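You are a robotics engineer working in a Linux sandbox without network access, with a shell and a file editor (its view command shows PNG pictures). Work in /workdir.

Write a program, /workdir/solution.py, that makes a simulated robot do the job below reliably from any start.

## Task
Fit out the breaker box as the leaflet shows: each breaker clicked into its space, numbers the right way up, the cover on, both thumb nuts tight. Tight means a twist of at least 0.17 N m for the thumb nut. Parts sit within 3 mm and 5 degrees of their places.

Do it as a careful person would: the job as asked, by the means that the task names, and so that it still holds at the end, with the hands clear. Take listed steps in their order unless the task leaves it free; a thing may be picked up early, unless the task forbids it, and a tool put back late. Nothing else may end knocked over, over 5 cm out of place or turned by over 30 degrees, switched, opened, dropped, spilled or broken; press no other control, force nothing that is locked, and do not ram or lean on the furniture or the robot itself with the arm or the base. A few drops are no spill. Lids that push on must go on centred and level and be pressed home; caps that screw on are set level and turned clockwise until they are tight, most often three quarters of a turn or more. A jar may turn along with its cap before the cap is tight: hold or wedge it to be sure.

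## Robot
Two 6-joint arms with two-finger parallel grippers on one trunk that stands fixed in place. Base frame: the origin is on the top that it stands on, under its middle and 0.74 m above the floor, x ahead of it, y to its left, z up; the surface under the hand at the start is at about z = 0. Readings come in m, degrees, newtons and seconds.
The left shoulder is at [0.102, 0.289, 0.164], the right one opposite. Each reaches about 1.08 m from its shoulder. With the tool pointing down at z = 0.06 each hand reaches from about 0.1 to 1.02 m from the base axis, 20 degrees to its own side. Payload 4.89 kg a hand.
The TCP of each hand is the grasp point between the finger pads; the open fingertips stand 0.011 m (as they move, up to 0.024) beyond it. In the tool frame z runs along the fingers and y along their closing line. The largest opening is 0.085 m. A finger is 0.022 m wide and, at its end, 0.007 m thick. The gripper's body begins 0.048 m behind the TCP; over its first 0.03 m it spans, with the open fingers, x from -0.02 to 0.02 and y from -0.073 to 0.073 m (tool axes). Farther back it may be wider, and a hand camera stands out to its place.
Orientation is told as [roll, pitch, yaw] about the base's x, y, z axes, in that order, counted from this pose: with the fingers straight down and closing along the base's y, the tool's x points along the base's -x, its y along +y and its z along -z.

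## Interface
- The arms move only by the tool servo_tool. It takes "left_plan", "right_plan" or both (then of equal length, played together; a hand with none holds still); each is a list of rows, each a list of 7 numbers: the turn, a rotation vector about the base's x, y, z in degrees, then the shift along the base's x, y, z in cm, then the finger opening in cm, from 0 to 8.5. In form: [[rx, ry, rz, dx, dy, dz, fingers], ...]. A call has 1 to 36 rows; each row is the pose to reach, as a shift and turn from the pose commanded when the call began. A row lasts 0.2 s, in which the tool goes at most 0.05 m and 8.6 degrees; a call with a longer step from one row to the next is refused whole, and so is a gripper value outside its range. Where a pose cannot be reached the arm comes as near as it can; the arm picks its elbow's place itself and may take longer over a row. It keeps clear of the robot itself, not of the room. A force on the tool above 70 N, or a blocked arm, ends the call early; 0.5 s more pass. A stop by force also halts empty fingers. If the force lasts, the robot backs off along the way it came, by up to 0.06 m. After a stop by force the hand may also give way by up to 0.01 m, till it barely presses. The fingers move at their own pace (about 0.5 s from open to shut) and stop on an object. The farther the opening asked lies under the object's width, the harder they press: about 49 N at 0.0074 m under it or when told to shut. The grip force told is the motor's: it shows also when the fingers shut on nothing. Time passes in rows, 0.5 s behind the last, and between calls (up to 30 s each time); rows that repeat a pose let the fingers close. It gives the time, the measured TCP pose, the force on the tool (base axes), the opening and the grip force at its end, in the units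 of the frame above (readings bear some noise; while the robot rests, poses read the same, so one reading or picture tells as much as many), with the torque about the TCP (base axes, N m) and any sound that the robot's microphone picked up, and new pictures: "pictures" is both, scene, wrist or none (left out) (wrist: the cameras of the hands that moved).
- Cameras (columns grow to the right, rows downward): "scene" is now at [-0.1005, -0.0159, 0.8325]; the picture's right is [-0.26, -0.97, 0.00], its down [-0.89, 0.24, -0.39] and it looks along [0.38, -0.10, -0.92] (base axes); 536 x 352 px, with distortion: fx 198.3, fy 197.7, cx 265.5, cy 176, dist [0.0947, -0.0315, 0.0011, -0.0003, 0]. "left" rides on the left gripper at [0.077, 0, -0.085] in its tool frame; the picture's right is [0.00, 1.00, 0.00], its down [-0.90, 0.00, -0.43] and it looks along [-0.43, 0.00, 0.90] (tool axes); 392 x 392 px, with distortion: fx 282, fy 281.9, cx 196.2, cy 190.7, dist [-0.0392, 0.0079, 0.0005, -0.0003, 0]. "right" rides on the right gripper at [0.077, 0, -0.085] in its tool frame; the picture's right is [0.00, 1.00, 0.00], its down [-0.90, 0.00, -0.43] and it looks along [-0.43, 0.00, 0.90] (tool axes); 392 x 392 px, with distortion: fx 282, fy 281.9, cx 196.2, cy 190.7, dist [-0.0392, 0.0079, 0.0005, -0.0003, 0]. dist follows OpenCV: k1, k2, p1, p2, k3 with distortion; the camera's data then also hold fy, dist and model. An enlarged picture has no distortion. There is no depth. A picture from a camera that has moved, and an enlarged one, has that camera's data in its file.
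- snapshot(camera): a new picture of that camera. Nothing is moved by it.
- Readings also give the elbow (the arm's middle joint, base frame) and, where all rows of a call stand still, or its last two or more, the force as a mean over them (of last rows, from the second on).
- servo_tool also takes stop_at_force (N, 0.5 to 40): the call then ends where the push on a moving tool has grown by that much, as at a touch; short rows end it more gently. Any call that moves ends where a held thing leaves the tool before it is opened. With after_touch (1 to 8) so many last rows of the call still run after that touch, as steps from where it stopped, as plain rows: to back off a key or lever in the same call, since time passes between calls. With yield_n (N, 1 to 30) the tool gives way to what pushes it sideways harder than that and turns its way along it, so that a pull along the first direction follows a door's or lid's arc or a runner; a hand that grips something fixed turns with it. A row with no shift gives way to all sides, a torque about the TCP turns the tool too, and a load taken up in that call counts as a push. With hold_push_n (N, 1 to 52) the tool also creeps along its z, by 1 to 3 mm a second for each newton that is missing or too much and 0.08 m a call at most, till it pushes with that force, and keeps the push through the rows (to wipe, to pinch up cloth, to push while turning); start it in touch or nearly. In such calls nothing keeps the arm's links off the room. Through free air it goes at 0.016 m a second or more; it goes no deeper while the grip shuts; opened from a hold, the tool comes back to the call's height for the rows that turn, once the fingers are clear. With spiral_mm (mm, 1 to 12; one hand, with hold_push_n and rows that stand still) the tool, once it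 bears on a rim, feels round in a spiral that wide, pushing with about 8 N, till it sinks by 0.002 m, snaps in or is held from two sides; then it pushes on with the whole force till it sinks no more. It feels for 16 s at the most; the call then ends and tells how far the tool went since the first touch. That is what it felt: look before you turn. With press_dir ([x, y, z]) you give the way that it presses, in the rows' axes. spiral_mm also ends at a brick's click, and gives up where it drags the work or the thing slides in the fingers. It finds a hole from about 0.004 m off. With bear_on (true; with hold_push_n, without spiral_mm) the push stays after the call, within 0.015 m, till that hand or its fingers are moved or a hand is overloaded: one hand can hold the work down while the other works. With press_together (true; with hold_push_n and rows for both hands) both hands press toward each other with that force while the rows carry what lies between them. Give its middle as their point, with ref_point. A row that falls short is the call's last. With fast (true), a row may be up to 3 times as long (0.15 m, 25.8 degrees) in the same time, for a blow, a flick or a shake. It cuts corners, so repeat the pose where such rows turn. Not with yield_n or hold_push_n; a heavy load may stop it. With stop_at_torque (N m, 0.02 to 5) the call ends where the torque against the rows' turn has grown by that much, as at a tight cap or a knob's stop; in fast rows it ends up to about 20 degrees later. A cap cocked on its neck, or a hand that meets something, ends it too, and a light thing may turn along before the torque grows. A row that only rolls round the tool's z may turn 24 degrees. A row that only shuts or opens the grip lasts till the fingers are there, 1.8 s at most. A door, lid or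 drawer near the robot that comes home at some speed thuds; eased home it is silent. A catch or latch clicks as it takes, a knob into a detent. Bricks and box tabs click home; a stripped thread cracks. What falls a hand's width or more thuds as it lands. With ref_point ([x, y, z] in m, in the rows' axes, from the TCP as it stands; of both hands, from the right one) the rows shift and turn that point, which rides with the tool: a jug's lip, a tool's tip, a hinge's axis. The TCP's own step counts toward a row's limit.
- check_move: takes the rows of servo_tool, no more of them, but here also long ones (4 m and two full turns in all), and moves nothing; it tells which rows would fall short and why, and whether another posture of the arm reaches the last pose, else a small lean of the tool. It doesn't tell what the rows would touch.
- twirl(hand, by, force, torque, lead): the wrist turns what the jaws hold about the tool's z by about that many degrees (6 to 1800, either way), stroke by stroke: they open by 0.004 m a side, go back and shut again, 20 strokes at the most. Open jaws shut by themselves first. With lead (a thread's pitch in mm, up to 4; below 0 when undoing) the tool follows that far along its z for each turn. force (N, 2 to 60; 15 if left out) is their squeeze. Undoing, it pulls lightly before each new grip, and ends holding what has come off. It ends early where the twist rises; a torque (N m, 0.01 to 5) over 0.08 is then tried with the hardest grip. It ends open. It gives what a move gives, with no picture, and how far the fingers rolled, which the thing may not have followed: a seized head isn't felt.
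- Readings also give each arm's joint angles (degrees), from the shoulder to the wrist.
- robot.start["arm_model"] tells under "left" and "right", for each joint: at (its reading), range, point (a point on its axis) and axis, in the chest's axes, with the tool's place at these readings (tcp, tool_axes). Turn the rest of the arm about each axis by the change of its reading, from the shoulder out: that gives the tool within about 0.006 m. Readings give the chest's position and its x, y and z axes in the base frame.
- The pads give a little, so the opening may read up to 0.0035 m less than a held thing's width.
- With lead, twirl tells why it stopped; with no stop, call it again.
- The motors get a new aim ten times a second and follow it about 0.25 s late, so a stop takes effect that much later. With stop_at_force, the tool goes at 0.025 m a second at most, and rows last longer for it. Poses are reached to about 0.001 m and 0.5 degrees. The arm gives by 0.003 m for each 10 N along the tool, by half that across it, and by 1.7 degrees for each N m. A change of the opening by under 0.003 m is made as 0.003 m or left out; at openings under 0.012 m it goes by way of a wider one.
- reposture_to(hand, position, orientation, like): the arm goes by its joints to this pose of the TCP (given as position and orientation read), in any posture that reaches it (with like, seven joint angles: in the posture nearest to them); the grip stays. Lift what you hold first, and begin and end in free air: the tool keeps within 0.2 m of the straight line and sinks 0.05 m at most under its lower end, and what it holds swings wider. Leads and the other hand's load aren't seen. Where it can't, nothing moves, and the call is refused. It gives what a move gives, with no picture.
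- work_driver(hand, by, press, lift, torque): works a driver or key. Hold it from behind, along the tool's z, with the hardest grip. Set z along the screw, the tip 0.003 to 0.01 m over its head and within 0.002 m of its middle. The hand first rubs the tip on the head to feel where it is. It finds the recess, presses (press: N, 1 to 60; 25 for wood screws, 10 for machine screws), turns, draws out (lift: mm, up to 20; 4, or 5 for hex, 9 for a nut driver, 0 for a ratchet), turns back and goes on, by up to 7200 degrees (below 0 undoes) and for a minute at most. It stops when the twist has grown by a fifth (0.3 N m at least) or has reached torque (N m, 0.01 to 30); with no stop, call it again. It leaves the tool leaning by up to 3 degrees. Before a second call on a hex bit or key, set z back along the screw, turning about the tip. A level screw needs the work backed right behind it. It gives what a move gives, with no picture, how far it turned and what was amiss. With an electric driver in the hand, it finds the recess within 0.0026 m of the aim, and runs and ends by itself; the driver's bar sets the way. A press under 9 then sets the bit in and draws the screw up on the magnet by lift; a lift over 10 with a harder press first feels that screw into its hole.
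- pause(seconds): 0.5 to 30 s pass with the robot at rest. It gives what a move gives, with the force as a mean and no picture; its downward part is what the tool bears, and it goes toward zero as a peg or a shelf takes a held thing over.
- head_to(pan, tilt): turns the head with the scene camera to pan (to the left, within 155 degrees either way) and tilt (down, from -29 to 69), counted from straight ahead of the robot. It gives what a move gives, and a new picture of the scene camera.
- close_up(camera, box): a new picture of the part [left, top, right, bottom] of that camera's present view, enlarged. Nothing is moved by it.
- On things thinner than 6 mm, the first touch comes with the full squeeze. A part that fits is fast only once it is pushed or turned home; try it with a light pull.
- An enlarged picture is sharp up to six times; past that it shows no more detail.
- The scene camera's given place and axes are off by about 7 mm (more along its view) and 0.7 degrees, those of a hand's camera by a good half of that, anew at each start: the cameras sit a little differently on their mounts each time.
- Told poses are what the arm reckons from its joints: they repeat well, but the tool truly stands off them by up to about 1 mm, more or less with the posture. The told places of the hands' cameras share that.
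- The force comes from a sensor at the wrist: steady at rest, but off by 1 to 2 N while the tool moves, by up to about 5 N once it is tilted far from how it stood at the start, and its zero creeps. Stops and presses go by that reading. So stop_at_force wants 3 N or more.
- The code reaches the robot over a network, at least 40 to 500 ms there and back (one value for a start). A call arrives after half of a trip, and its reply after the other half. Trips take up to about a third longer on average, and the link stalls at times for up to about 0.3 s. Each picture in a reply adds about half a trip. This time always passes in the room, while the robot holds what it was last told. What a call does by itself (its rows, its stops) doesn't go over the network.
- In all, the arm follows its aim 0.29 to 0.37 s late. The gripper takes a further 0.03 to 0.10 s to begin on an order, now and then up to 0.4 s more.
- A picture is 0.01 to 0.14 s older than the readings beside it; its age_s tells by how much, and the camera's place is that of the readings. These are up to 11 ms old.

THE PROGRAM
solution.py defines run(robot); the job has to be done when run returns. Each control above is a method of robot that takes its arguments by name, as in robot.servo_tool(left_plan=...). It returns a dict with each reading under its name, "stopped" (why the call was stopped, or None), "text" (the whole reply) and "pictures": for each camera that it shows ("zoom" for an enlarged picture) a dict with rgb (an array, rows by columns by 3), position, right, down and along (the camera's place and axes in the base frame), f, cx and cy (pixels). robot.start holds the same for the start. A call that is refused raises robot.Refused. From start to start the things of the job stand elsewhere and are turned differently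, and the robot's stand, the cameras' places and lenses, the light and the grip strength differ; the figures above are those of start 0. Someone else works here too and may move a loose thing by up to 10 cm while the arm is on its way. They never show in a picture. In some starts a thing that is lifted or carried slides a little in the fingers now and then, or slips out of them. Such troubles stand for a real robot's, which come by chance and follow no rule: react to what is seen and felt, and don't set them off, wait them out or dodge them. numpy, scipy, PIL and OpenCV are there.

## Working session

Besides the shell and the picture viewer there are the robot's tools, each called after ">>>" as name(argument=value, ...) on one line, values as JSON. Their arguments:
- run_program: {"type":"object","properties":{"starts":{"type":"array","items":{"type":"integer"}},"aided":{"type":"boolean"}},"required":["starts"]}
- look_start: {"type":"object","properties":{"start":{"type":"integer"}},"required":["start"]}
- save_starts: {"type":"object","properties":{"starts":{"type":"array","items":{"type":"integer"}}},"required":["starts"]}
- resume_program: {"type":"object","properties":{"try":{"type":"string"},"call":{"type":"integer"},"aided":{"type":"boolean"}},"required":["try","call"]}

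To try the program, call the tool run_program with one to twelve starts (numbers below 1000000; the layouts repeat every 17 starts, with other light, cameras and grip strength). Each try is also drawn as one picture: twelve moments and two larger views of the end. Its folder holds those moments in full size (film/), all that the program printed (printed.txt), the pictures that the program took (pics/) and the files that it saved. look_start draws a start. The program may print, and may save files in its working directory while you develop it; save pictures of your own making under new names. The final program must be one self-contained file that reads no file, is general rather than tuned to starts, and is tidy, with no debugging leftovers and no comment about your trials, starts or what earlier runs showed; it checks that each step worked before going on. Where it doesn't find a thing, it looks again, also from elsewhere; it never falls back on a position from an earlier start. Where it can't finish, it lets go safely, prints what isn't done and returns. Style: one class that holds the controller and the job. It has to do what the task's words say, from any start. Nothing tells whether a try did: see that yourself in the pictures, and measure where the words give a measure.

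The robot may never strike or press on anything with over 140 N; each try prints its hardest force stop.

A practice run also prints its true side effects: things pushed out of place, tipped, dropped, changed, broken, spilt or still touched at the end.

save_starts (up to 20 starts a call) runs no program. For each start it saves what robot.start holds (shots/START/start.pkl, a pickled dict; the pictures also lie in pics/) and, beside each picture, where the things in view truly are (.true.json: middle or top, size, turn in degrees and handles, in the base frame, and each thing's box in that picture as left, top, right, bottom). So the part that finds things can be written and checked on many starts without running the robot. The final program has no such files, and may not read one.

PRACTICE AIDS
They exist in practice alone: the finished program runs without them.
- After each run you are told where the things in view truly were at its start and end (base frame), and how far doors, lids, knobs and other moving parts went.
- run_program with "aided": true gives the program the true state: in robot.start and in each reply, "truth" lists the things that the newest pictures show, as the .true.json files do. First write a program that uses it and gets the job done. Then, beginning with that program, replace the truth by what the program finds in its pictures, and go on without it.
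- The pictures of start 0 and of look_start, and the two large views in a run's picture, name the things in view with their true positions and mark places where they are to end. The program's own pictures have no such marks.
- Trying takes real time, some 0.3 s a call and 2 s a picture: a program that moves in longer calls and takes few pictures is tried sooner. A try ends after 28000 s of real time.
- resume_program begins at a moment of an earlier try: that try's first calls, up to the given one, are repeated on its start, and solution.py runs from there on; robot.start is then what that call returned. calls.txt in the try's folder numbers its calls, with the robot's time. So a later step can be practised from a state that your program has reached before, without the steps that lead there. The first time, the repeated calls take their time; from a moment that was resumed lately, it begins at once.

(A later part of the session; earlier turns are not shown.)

```bash
cd /workdir; ls; wc -l src/*.py solution.py; cat src/10_core.py src/20_models.py
```

```text
__pycache__
build.py
dev.py
hooks.py
job.py
mont.py
off.py
pics
runs
shots
solution.py
src
start0
tmp
   448 src/10_core.py
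   170 src/20_models.py
   124 src/30_look.py
   220 src/40_fit.py
   265 src/50_find.py
   212 src/60_grasp.py
   211 src/70_handle.py
   156 src/80_job.py
  1806 solution.py
  3612 total
"""Fits out a breaker box: seven breakers, the cover and two thumb nuts.

Lengths are in metres unless a name or comment says mm; poses are 4 x 4 matrices in the base frame.
A solid is a rounded cuboid, kept as one row: centre (3), axes (9), half sizes (3), radius (1).
"""
import itertools
from types import SimpleNamespace as Record

import cv2
import numpy as np
from scipy.spatial.transform import Rotation


class BreakerBoxJob:
    """The controller of the two arms, their cameras' geometry, and the job itself."""

    TOOL_DOWN = np.diag([-1.0, 1.0, -1.0, 1.0])
    CAMERA_MOUNT = np.array([[0, -0.90273, -0.43021, 0.077], [1, 0, 0, 0],
                             [0, -0.43021, 0.90273, -0.085], [0, 0, 0, 1]])
    WIDE = 0.085
    ROW_STEP, ROW_TURN, ROWS_PER_CALL = 0.047, 8.2, 34
    TRAVEL_GAPS, SELF_GAP, HOVER, TOUCH_DOWN = (0.018, 0.013, 0.015, 0), 0.006, 0.06, (0, 0, 0.003)
    NUT_TORQUE, TIME_LIMIT = 0.26, 5000
    TINTS = ("wood", "grey", "dark", "light", "red", "yellow", "blue", "copper", "brass")
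    SPACES = (("ground-fault", -88.9), ("single", -63.5), ("double", -25.4), ("ground-fault", 12.7),
              ("single", 38.1), ("single", 63.5), ("ground-fault", 88.9))
    BREAKERS = ("double", "ground-fault", "single")
    PARTS = {"double": 1, "ground-fault": 3, "single": 3, "cover": 1, "nut": 2}
    AREAS = {"left": (0.0, 0.58, 0.0, 0.56), "middle": (0.03, 0.6, -0.3, 0.3), "right": (-0.08, 0.52, -0.6, -0.05),
             "far left": (0.3, 0.8, 0.1, 0.7), "far right": (0.3, 0.8, -0.7, -0.1), "near": (-0.2, 0.2, -0.35, 0.35)}

    def __init__(self, robot):
        self.robot = robot
        self.state, self.heard = robot.start, ""
        self.random = np.random.default_rng(0)
        self.arms = [self.make_arm(name) for name in ("left", "right")]
        self.things, self.box, self.box_known = [], None, True
        self.lost, self.unsearched = None, []
        self.surface, self.uneven = None, []
        self.table = self.blocks([(-2000, 2000, -2000, 2000, -100, 0)])
        self.furniture = self.blocks([(500, 900, -700, -120, 400, 520), (455, 900, -1000, -560, 0, 1200),
                                      (-600, 900, -1400, -1020, 0, 1200)])
        self.mast = np.array([self.capsule((0, 0, 0), (0, 0, 0.12), 0.05), *self.blocks([(-40, 60, -25, 25, 90, 170)]),
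                              self.capsule((-0.03, 0, 0.16), (-0.15, 0, 0.72), 0.035),
                              self.capsule((-0.15, 0, 0.76), (-0.12, 0, 0.87), 0.08)])
        self.guard = self.blocks([(-8, 8, -49, 49, -40, 2), (-9, 9, -73, 73, -88, -47), (40, 87, -10, 10, -96, -86)])
        self.setup()

    # ------------------------------------------------------------------ geometry

    @staticmethod
    def frame(shift=(0, 0, 0), turn=(0, 0, 0)):
        """A pose from a shift and a rotation vector in degrees."""
        pose = np.eye(4)
        pose[:3, :3] = cv2.Rodrigues(np.radians(np.array(turn, float)))[0]
        pose[:3, 3] = shift
        return pose

    @staticmethod
    def carry(pose, points):
        return points @ pose[:3, :3].T + pose[:3, 3]

    @staticmethod
    def shifted(pose, shift):
        moved = pose.copy()
        moved[:3, 3] += shift
        return moved

    @staticmethod
    def difference(first, second):
        """The shift and the turn (a rotation vector in degrees) that lead from one pose to another."""
        turn = Rotation.from_matrix(second[:3, :3] @ first[:3, :3].T).as_rotvec(degrees=True)
        return second[:3, 3] - first[:3, 3], turn

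    @staticmethod
    def apart(first, second):
        """The distance and the angle in degrees between two poses."""
        cosine = (np.sum(first[:3, :3] * second[:3, :3]) - 1) / 2
        return np.linalg.norm(first[:3, 3] - second[:3, 3]), np.degrees(np.arccos(min(1.0, max(-1.0, cosine))))

    @staticmethod
    def cross(a, b):
        return a[..., [1, 2, 0]] * b[..., [2, 0, 1]] - a[..., [2, 0, 1]] * b[..., [1, 2, 0]]

    @staticmethod
    def unit(vectors):
        return vectors / (np.linalg.norm(vectors, axis=-1, keepdims=True) + 1e-12)

    @staticmethod
    def blocks(extents):
        """Solids from (x0, x1, y0, y1, z0, z1) in mm."""
        ends = np.array(extents, float).reshape(-1, 3, 2) / 1000
        axes = np.tile(np.eye(3).ravel(), (len(ends), 1))
        return np.column_stack([ends.mean(2), axes, abs(ends[:, :, 1] - ends[:, :, 0]) / 2, np.zeros(len(ends))])

    @staticmethod
    def capsule(start, end, radius):
        half = (np.array(end, float) - start) / 2
        length = np.sqrt(half @ half)
        x, y, z = half / length
        flat = np.hypot(x, y)
        c, s = (x / flat, y / flat) if flat > 1e-6 else (1.0, 0.0)
        return np.array([*(start + half), -s, -z * c, x, c, -z * s, y, 0, flat, z, 0, 0, length, radius])

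    def placed(self, pose, solids):
        axes = (pose[:3, :3] @ solids[:, 3:12].reshape(-1, 3, 3)).reshape(-1, 9)
        return np.column_stack([self.carry(pose, solids[:, :3]), axes, solids[:, 12:]])

    def gap(self, first, second, enough=0.04):
        """The least distance between two sets of solids, told up to `enough`; below zero they overlap."""
        turns = second[:, 3:12].reshape(-1, 3, 3)
        local = (first[None, :, :3] - second[:, None, :3]) @ turns
        coarse = np.linalg.norm(np.maximum(abs(local) - second[:, None, 12:15], 0), axis=2)
        j, i = np.nonzero(coarse - second[:, 15:] - np.linalg.norm(first[:, 12:15], axis=1) - first[:, 15] < enough)
        if not len(i):
            return enough
        axes = np.swapaxes(first[i, 3:12].reshape(-1, 3, 3), 1, 2) @ turns[j]
        centre, own, other = local[j, i][:, None], first[i, None, 12:15], second[j, None, 12:15]
        back = np.swapaxes(axes, 1, 2)
        point = centre
        for _ in range(4):
            point = centre + np.clip((np.clip(point, -other, other) - centre) @ back, -own, own) @ axes
        crossed = self.cross(axes[:, :, None], np.eye(3)).reshape(-1, 9, 3)
        ways = self.unit(np.concatenate([np.broadcast_to(np.eye(3), axes.shape), axes, crossed,
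                                         point - np.clip(point, -other, other)], axis=1))
        spread = (abs(ways @ back) * own).sum(2) + (abs(ways) * other).sum(2)
        spans = np.where(abs(ways).max(2) > 0.5, abs((ways * centre).sum(2)) - spread, -1.0)
        return min(enough, (spans.max(1) - first[i, 15] - second[j, 15]).min())

    # ------------------------------------------------------------------ the arms

    def make_arm(self, name):
        model = self.state["arm_model"][name]
        chest = np.array(self.state["chest position"])
        points, axes = np.array(model["point"]) + chest, np.array(model["axis"])
        arm = Record(name=name, base=points[0], side=np.sign(axes[0, 2]), grip=self.WIDE, load=None,
                     mount=self.CAMERA_MOUNT.copy(), wood=None, failed=[])
        arm.upper = np.linalg.norm(np.cross(points[3] - points[1], axes[1]))
        arm.fore = np.linalg.norm(np.cross(points[4] - points[3], axes[1]))
        arm.offsets = [(points[i] - points[0]) @ axes[1] for i in (1, 3, 5)]
        arm.wrist = abs((points[6] - points[5]) @ axes[5])
        arm.hand = (np.array(model["tcp"]) + chest - points[5]) @ np.array(model["tool_axes"])[2]
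        arm.limits = np.radians(np.array(model["range"])[[0, 1, 3, 4, 5, 6]] + [3, -3])
        arm.limits[2, 0], arm.limits[4] = np.radians(20), np.radians([22, 158])
        arm.aim = self.tool(arm)
        return arm

    def reading(self, arm, name):
        return np.array(self.state[f"{arm.name}_{name}"])

    def tool(self, arm):
        pose = self.frame(self.reading(arm, "position"))
        pose[:3, :3] = Rotation.from_euler("xyz", self.reading(arm, "orientation"), degrees=True).as_matrix()
        return pose @ self.TOOL_DOWN

    def angles(self, arm):
        return np.radians(self.reading(arm, "joint angles")[[0, 1, 3, 4, 5, 6]])

    def other(self, arm):
        return self.arms[arm is self.arms[0]]

    def forward(self, arm, angles):
        """The tool's pose, and the arm's skeleton: its sideways axis, the elbow and the two wrist points."""
        heading = arm.side * angles[0]
        out = np.array([np.cos(heading), np.sin(heading), 0])
        across, up = np.array([-out[1], out[0], 0]), np.array([0, 0, 1.0])
        leans = (angles[1], angles[1] + angles[2], angles[1] + angles[2] - angles[3] + np.pi / 2)
        upper, fore, wrist = (np.cos(lean) * up + np.sin(lean) * out for lean in leans)
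        elbow = arm.base + arm.upper * upper
        knuckle = elbow + arm.fore * fore
        centre = knuckle + arm.offsets[2] * across + arm.wrist * wrist
        z = np.sin(angles[4]) * self.cross(across, wrist) + arm.side * np.cos(angles[4]) * across
        x = -np.cos(angles[5]) * wrist - np.sin(arm.side * angles[5]) * self.cross(z, wrist)
        pose = np.eye(4)
        pose[:3] = np.column_stack([x, self.cross(z, x), z, centre + arm.hand * z])
        return pose, (across, elbow, knuckle, centre)

    def inverse(self, arm, pose):
        """The joint angles for a tool pose, elbow up and clear of limits and singular postures, or None."""
        z = pose[:3, 2]
        centre = pose[:3, 3] - arm.hand * z - arm.base
        radius = np.hypot(centre[0], centre[1])
        if radius < np.hypot(arm.offsets[2], 0.09):
            return None
        heading = np.arctan2(centre[1], centre[0]) - np.arcsin(arm.offsets[2] / radius)
        out = np.array([np.cos(heading), np.sin(heading), 0])
        across = np.array([-out[1], out[0], 0])
        wrist = self.unit(self.cross(z, across))
        knuckle = centre - arm.wrist * wrist
        reach, height = knuckle @ out, knuckle[2]
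        cosine = (reach ** 2 + height ** 2 - arm.upper ** 2 - arm.fore ** 2) / (2 * arm.upper * arm.fore)
        if abs(cosine) > 1:
            return None
        elbow = np.arccos(cosine)
        shoulder = np.arctan2(reach, height) - np.arctan2(arm.fore * np.sin(elbow), arm.upper + arm.fore * cosine)
        lean = np.arctan2(-wrist[2], wrist @ out) + np.pi / 2
        angles = np.array([arm.side * ((heading + np.pi) % (2 * np.pi) - np.pi), shoulder, elbow,
                           shoulder + elbow + np.pi / 2 - lean,
                           np.arctan2(z @ self.cross(across, wrist), arm.side * z @ across),
                           arm.side * np.arctan2(-pose[:3, 0] @ self.cross(z, wrist), -pose[:3, 0] @ wrist)])
        return angles if ((angles > arm.limits[:, 0]) & (angles < arm.limits[:, 1])).all() else None

    def links(self, arm, angles):
        """The tool's pose and the arm's solids: column, shoulder, upper arm, elbow, forearm and four at the wrist."""
        pose, (across, elbow, knuckle, centre) = self.forward(arm, angles)
        inward, z = across * arm.side, pose[:3, 2]
        upper, middle, outer = (offset * across for offset in arm.offsets)
        return pose, np.array([
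            self.capsule(arm.base * [1, 1, 0], arm.base + [0, 0, 0.02], 0.065),
            self.capsule(arm.base + 0.04 * inward, arm.base + 0.16 * inward, 0.06),
            self.capsule(arm.base + upper, elbow + upper, 0.052),
            self.capsule(elbow + 0.03 * inward, elbow + 0.15 * inward, 0.06),
            self.capsule(elbow + middle, knuckle + middle, 0.04),
            self.capsule(knuckle - 0.015 * inward, knuckle + outer, 0.042),
            self.capsule(knuckle + outer, centre, 0.042),
            self.capsule(centre - 0.02 * z, centre + 0.1 * z, 0.042),
            self.capsule(centre + 0.1 * z, centre + 0.14 * z, 0.043)])

    @staticmethod
    def fingertip(opening):
        """How far the fingertips stand beyond the TCP at this opening."""
        return 0.011 + np.sqrt(0.05715 ** 2 - (opening / 2 - 0.005) ** 2) - 0.04313

    def gripper(self, opening):
        """The fingers, their linkage and the camera as solids in the tool's frame."""
        half, tip = opening * 500, self.fingertip(opening) * 1000
        finger = [(-11, 11, half, half + 7.5, tip - 38, tip), (-11, 11, half, half + 14, tip - 40, tip - 20),
                  (-19, 19, half, half + 22, tip - 55, tip - 37), (-14, 14, half, half + 31, tip - 62, tip - 44),
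                  (-19, 19, 0, max(half + 31, 52), -70, -46)]
        mirrored = [(a, b, -c, -d, e, f) for a, b, c, d, e, f in finger]
        solids = self.blocks(finger + mirrored + [(-20, 20, -73, 73, -100, -60), (30, 105, -25, 25, -125, -70)])
        solids[-2:, 15] = 0.006
        return solids

    def obstacles(self, *without):
        """The solids of the table, the furniture and all known things but those named or held."""
        left_out = [*without, *(arm.load.thing for arm in self.arms if arm.load)]
        return np.vstack([self.table, self.furniture] + [
            self.placed(thing.pose, thing.model.solids) for thing in self.things
            if not any(thing is other for other in left_out)])

    def body(self, arm, angles=None):
        pose, links = self.links(arm, self.angles(arm) if angles is None else angles)
        return np.vstack([links, self.placed(pose, self.gripper(self.WIDE))])

    def parked_body(self, arm):
        return self.body(arm, self.parking(arm))

    def room(self, arm, angles, opening, obstacles, held=None, neighbour=None):
        """Three gaps of a posture: of hand and load from the obstacles, of the arm, and of the load from the robot.

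        The arm's gap is what is left beyond the margins that the robot's own guard keeps round its links.
        """
        pose, links = self.links(arm, angles)
        hand, guard = self.placed(pose, self.gripper(opening)), np.vstack([links[1:], self.placed(pose, self.guard)])
        neighbour = self.body(self.other(arm)) if neighbour is None else neighbour
        own = min(self.gap(first, second, margin + 0.02) - margin for first, second, margin in (
            (links[1:], obstacles, 0.006), (guard, self.mast, 0.004), (guard, neighbour, 0.015),
            (guard[4:], links[:3], 0.025), (np.vstack([links[8:], hand]), links[3:5], 0.006)))
        if held is None:
            return self.gap(hand, obstacles), own, 0.04
        load, robot = self.placed(pose, held), np.vstack([links[:5], neighbour])
        housings = robot[[1, 2, 3, 6, 7, 8]] + np.eye(16)[15] * 0.022
        return self.gap(np.vstack([hand, load]), obstacles), own, self.gap(load, np.vstack([robot, housings, self.mast]))

    def parking(self, arm):
        """The posture in which an arm waits behind the work, out of the other's way."""
        return np.radians([-155, -27, 122, 95, 90, 0])

    # ------------------------------------------------------------------ moving
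< truncated lines 296-411 >
...1:-1])) and all(map(free, way, way[1:])):
                    return way
        return self.explore(arm, start, goal, roomy, free)

    def explore(self, arm, start, goal, roomy, free):
        """Grows free ways from both ends toward random postures till two can be joined, then cuts the corners."""
        trees = [[start]], [[goal]]
        for turn in range(1000):
            aim = self.random.normal(start + self.random.uniform(0, 1, 6) * (goal - start), 0.45)
            branch = min(trees[turn % 2], key=lambda way: np.linalg.norm(way[-1] - aim))
            stride = self.random.uniform(0.1, 0.5) * self.unit(aim - branch[-1])
            pose = self.forward(arm, branch[-1] + stride)[0]
            step = self.inverse(arm, pose) if pose[2, 2] < -0.2 and pose[2, 3] < 0.4 else None
            if not roomy(step) or not free(branch[-1], step):
                continue
            trees[turn % 2].append(branch + [step])
            other = min(trees[1 - turn % 2], key=lambda way: np.linalg.norm(way[-1] - step))
            if free(step, other[-1]):
                stops = other + [step] + branch[::-1] if turn % 2 else branch + [step] + other[::-1]
                way = [stops.pop(0)]
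                while stops:
                    skip = next((k for k in range(len(stops) - 1, 0, -1) if free(way[-1], stops[k])), 0)
                    way, stops = way + [stops[skip]], stops[skip + 1:]
                return way
        return None

    def travel(self, arm, goal):
        """Takes the arm through free air to a posture, a load over the table if it can. The other arm parks first."""
        if goal is None:
            raise RuntimeError(f"the {arm.name} arm doesn't reach there")
        if not np.allclose(goal, self.parking(arm)):
            self.park(self.other(arm))
        way = (arm.load and self.route(arm, goal, over_table=True)) or self.route(arm, goal)
        if way is None:
            raise RuntimeError(f"the {arm.name} arm has no free way")
        poses = []
        for first, second in zip(way, way[1:]):
            poses += [pose for _, pose in self.sweep(arm, first, second)]
            poses.append(poses[-1])
        arm.aim = self.tool(arm) if self.apart(arm.aim, self.tool(arm))[0] > 0.003 else arm.aim
        if poses and self.play(arm, self.line(arm.aim, poses[0], self.ROW_STEP) + poses[1:]):
            raise RuntimeError(f"the {arm.name} arm was stopped on its way")

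    def parked(self, arm):
        return abs(self.angles(arm) - self.parking(arm)).max() < 0.1

    def park(self, arm):
        if not self.parked(arm):
            self.travel(arm, self.parking(arm))

    def draw_in(self, arm):
        """Pulls a hand back toward its own base, over things that have not been seen yet.

        A hand beyond the rail on the right, which passes between its camera and its wrist, first slides off the end.
        """
        x, y, _ = arm.aim[:3, 3]
        if x > 0.575 and y < -0.05:
            for stop in ((x, y, 0.312), (x, -0.03, 0.312), (0.45, -0.03, 0.312)):
                if self.slide(arm, self.shifted(arm.aim, stop - arm.aim[:3, 3]), step=0.02, stop_at_force=10):
                    raise RuntimeError(f"the {arm.name} hand met something beside the rail")
        out = (arm.aim[:3, 3] - arm.base) * [1, 1, 0]
        back = self.unit(out) * max(0.0, np.linalg.norm(out) - 0.33)
        self.slide(arm, self.shifted(arm.aim, -back + [0, 0, max(0.0, 0.29 - arm.aim[2, 3])]), step=0.04)

    # ------------------------------------------------------------------ models of the parts (mm)

    @staticmethod
    def rectangle(x0, x1, y0, y1):
        return [(x0, y0), (x1, y0), (x1, y1), (x0, y1)]

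    @staticmethod
    def circle(x, y, radius, sides=12):
        angles = np.arange(sides) * 2 * np.pi / sides
        return list(np.column_stack([x + radius * np.cos(angles), y + radius * np.sin(angles)]))

    def prism(self, outline, low, high, axis=2, bevel=0.0, parts="tsb", shine=0):
        """Edges of an extruded counter-clockwise outline: its top, sides and bottom.

        An edge is a row of: start, end, the normals of its two faces, its bevel, and how much
        lighter its inside is known to be. A flat outline with only a top is a print on a face.
        """
        order = np.roll([0, 1, 2], axis + 1)
        corners, up = np.array(outline, float), np.array([0, 0, 1.0])
        steps = self.unit(np.roll(corners, -1, 0) - corners)
        normals = np.column_stack([steps[:, 1], -steps[:, 0], np.zeros(len(steps))])
        edges = []
        for i, (a, b) in enumerate(zip(corners, np.roll(corners, -1, 0))):
            convex = self.cross(normals[i - 1], normals[i])[2] > 0
            choices = {"t": ((*a, high), (*b, high), up, normals[i] if high > low else up, bevel),
                       "s": ((*a, low), (*a, high), normals[i - 1], normals[i], bevel * convex),
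                       "b": ((*b, low), (*a, low), -up, normals[i], bevel)}
            for part in parts:
                edges.append([*np.array(choices[part][:4])[:, order].ravel(), choices[part][4], shine])
        return edges

    def patch(self, tint, xs, ys, zs, normal=(0, 0, 1), weight=1.0):
        """Spots of one colour on a grid: place, normal, colour and weight."""
        return [[*point, *normal, self.TINTS.index(tint), weight] for point in itertools.product(xs, ys, zs)]

    def model(self, blocks, edges, spots, spacing, **traits):
        """A model with its edges cut into marks: place, direction, two normals, bevel and shine.

        Its traits tell how to search for it: the ways it rests, the turns and the step to try, and
        how far from these it may then lie (mm along and degrees about the base's axes). `slack` is
        the same for a part in the fingers, and `twin` leads to the pose that looks nearly alike.
        `faces` are the directions that may point up when it is set down; a fall tips it by up to `tips`.
        `handles` are cuboids (centre, turn, half sizes) that can be pinched along their own y.
        """
        marks = []
        for edge in np.array(edges, float):
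            way = edge[3:6] - edge[:3]
            count = int(np.linalg.norm(way) / spacing) + 1
            marks += [[*(edge[:3] + way * part) / 1000, *self.unit(way), *edge[6:12], edge[12] / 1000, edge[13]]
                      for part in np.arange(1, count + 1) / (count + 1)]
        spots = np.array(spots, float) / [1000, 1000, 1000, 1, 1, 1, 1, 1]
        marks = np.array(marks)
        middle = (marks[:, :3].min(0) + marks[:, :3].max(0)) / 2
        return Record(solids=self.blocks(blocks), marks=marks, spots=spots, middle=middle, **traits)

    def breaker_model(self, half, body, lever):
        side = [(-38, 0), (38, 0), (38, 45), (22, 45), (22, 60), (-22, 60), (-22, 45), (-38, 45)]
        toggle = half - 6.6
        edges = (self.prism(side, -half, half, axis=0, bevel=0.9)
                 + self.prism(self.rectangle(-toggle, toggle, -3.5, 7), 60, 69, bevel=0.9, parts="ts")
                 + self.prism(self.rectangle(-9, 9, -18.5, -9.5), 60, 60, parts="t", shine=1))
        across = (4 - half, half - 4)
        spots = (self.patch(body, across, (-33, 33), [45]) + self.patch(body, across, [-5, 10], [60], weight=0.5)
                 + self.patch(body, across, (-30, 0, 30), [0], (0, 0, -1))
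                 + self.patch(lever, [0], [2], [69], weight=2))
        for way in (-1, 1):
            spots += (self.patch(body, [way * half], (-33, 0, 33), (5, 40), (way, 0, 0))
                      + self.patch(body, [way * half], (-17, 17), [55], (way, 0, 0))
                      + self.patch(body, across, [way * 38], (6, 39), (0, way, 0))
                      + self.patch(lever, [way * toggle], [2], [65], (way, 0, 0), weight=2)
                      + self.patch(lever, [0], [1.75 + way * 5.25], [65], (0, way, 0)))
        blocks = [(-half, half, -38, 38, 0, 45), (-half, half, -22, 22, 45, 60), (-toggle, toggle, -3.5, 7, 60, 69)]
        rests = [self.frame((0, 0, height / 1000 + 0.005), turn) @ self.frame((0, 0, -0.028))
                 for height, turn in ((28, (0, 0, 0)), (half, (0, 90, 0)), (38, (90, 0, 0)))]
        handles = [((0, 0, 22.5), (0, 0, 0), (half, 38, 22.5)), ((0, 0, 52.5), (0, 0, 0), (half, 22, 7.5)),
                   ((0, 0, 22.5), (0, 0, 90), (38, half, 22.5)), ((0, 0, 30), (0, 0, 90), (22, half, 30)),
                   *(((0, y, 22.5), (90, 0, 0), (half, 22.5, 8)) for y in (-30, 30))]
        return self.model(blocks, edges, spots, 3.5, rests=rests, yaws=range(0, 360, 10), step=0.006,
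                          spread=(6, 6, 5, 8, 8, 8), flat=2.5, slack=(2, 0.1, 2, 0.1, 3, 0.1),
                          twin=self.frame(turn=(0, 0, 180)), grasps=self.breaker_grasps(half), tips=180,
                          faces=[(0, 0, 1), (1, 0, 0), (-1, 0, 0), (0, 1, 0), (0, -1, 0)], handles=handles)

    def box_model(self):
        edges = (self.prism(self.rectangle(-125, 125, -85, 85), 0, 55)
                 + self.prism(self.rectangle(-122, 122, -82, 82)[::-1], 3, 55, parts="t"))
        spots = self.patch("copper", np.arange(-76.2, 77, 25.4), [16], [11], weight=2)
        for _, x in self.SPACES:
            edges += self.prism(self.rectangle(x - 10, x + 10, -26, -10), 11, 11, parts="t", shine=1)
            spots += self.patch("light", [x], [-18], [11], weight=2)
        spots += self.patch("grey", (-115, -60, 0, 60, 115), (-75, 75), [55])
        blocks = [(-125, 125, -85, 85, 0, 3), (-110, 110, -45, 45, 0, 11)]
        for way in (-1, 1):
            blocks += [(122 * way, 125 * way, -85, 85, 0, 55), (-125, 125, 82 * way, 85 * way, 0, 55),
                       (-104, 104, 38.3 * way, 45 * way, 0, 27), (-5, 5, 63 * way, 73 * way, 0, 55),
                       (-3, 3, 65 * way, 71 * way, 55, 67)]
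        return self.model(blocks, edges, spots, 5, rests=[np.eye(4)], yaws=range(0, 360, 5), step=0.007,
                          spread=(10, 10, 2, 0.3, 0.3, 5), flat=5)

    def cover_model(self):
        edges = (self.prism(self.rectangle(-125, 125, -85, 85), 0, 2, parts="t")
                 + self.prism(self.rectangle(-102.4, 102.4, -22.9, 22.9)[::-1], 0, 2, parts="t"))
        spots = (self.patch("grey", (-115, -60, 0, 60, 115), (-78, -30, 30, 78), [2])
                 + self.patch("wood", (-95, 0, 95), (-8, 8), [0]))
        blocks = []
        for way in (-1, 1):
            edges += (self.prism(self.rectangle(60 * way - 25, 60 * way + 25, 55 * way - 11, 55 * way + 11), 2, 2,
                                 parts="t")
                      + self.prism(self.circle(0, 68 * way, 4.3), 2, 2, parts="t")
                      + self.prism(self.rectangle(123.5 * way - 1.5, 123.5 * way + 1.5, -30, 30), 2, 26, parts="t"))
            spots += self.patch("red", 60 * way + np.array([-22, 22]), [55 * way + 6], [2])
            blocks += [(-125, 125, 22.9 * way, 85 * way, 0, 2), (102.4 * way, 125 * way, -85, 85, 0, 2),
                       (122 * way, 125 * way, -30, 30, 0, 26)]
        return self.model(blocks, edges, spots, 5, rests=[self.frame((0, 0, 0.02))], yaws=range(0, 360, 5),
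                          step=0.007, spread=(10, 10, 8, 3, 3, 5), flat=0.6, slack=(2, 0.2, 2, 2, 2, 0.2),
                          twin=np.eye(4), grasps=self.cover_grasps(), tips=40, faces=[(0, 0, 1)],
                          handles=[((x, 0, 14), (0, 0, 90), (30, 1.5, 12)) for x in (-123.5, 123.5)])

    def nut_model(self):
        """A knurled disc on a narrower collar; it rests upright, aslant on the collar, on its side or on its top."""
        edges = (self.prism(self.circle(0, 0, 12.25, 24), 6, 16, bevel=0.5, parts="tb")
                 + self.prism(self.circle(0, 0, 7.5, 16), 0, 6, parts="b")
                 + self.prism(self.circle(0, 0, 3.1), 0, 16, parts="tb", shine=-1))
        spots = self.patch("dark", [0], [0], [16]) + self.patch("dark", [0], [0], [0], (0, 0, -1))
        for x, y in self.circle(0, 0, 1, 8):
            spots += (self.patch("brass", [8.5 * x], [8.5 * y], [16])
                      + self.patch("brass", [9.5 * x], [9.5 * y], [6], (0, 0, -1))
                      + self.patch("brass", [12.2 * x], [12.2 * y], [11], (x, y, 0), 0.5))
        blocks = [(-12, 12, -5, 5, 6, 16), (-5, 5, -12, 12, 6, 16), (-9, 9, -9, 9, 6, 16), (-6, 6, -6, 6, 0, 6)]
        rests = [self.frame((0, 0, height), (tilt, 0, 0)) @ self.frame((0, 0, -0.008))
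                 for height, tilt in ((0.012, 0), (0.015, 50), (0.016, 90), (0.012, 180))]
        handles = [((0, 0, 11), (0, 0, spin), (4, 12.5, 5)) for spin in range(0, 180, 15)]
        handles += [((0, 0, 8), (90, 0, 0), (6, 8, 6))] * 3
        return self.model(blocks, edges, spots, 3, rests=rests, yaws=range(0, 360, 20), step=0.004, handles=handles,
                          spread=(4, 4, 5, 1.2, 1.2, 5), flat=14, slack=(2, 0.2, 0.5, 0.1, 0.7, 0.1),
                          twin=self.frame((0, 0, 0.022), (180, 0, 0)), grasps=self.nut_grasps(), tips=180,
                          faces=[(0, 0, 1), (0, 0, -1)] + [(x, y, 0) for x, y in self.circle(0, 0, 1)])

    def leaflet_model(self):
        """The leaflet in a frame that leans with its face: x across, y up the face from its lower edge."""
        edges = self.prism(self.rectangle(-210, 210, 0, 297), 0, 0, parts="t")
        spots = self.patch("light", np.linspace(-200, 200, 5), (8, 140, 245), [0])
        return self.model([(-210, 210, 0, 300, -10, 0), (-210, 210, 0, 220, -160, 0)], edges, spots, 12,
                          rests=[self.frame((0, 0, 0.005), (61.3, 0, 0))], yaws=range(-120, -59, 3), step=0.01,
                          spread=(15, 15, 0.1, 0.1, 0.1, 4), flat=0)

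    def joined(self, parts):
        """One model from (pose, model) pairs."""
        def moved(pose, rows, directions):
            rows = rows.copy()
            rows[:, :3] = self.carry(pose, rows[:, :3])
            for k in directions:
                rows[:, k:k + 3] = rows[:, k:k + 3] @ pose[:3, :3].T
            return rows
        return Record(solids=np.vstack([self.placed(pose, model.solids) for pose, model in parts]),
                      marks=np.vstack([moved(pose, model.marks, (3, 6, 9)) for pose, model in parts]),
                      spots=np.vstack([moved(pose, model.spots, (3,)) for pose, model in parts]))

    def setup(self):
        self.models = {"double": self.breaker_model(25.1, "dark", "red"),
                       "ground-fault": self.breaker_model(12.4, "light", "yellow"),
                       "single": self.breaker_model(12.4, "dark", "blue"), "box": self.box_model(),
                       "cover": self.cover_model(), "nut": self.nut_model(), "leaflet": self.leaflet_model()}
        self.head = Record(name="scene", mount=np.eye(4), wood=None)

    def add(self, kind, pose):
        thing = Record(kind=kind, model=self.models[kind], pose=pose, seat=None, inspected=None, sure=False,
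                       moved=False, failures=0)
        self.things.append(thing)
        return thing
```

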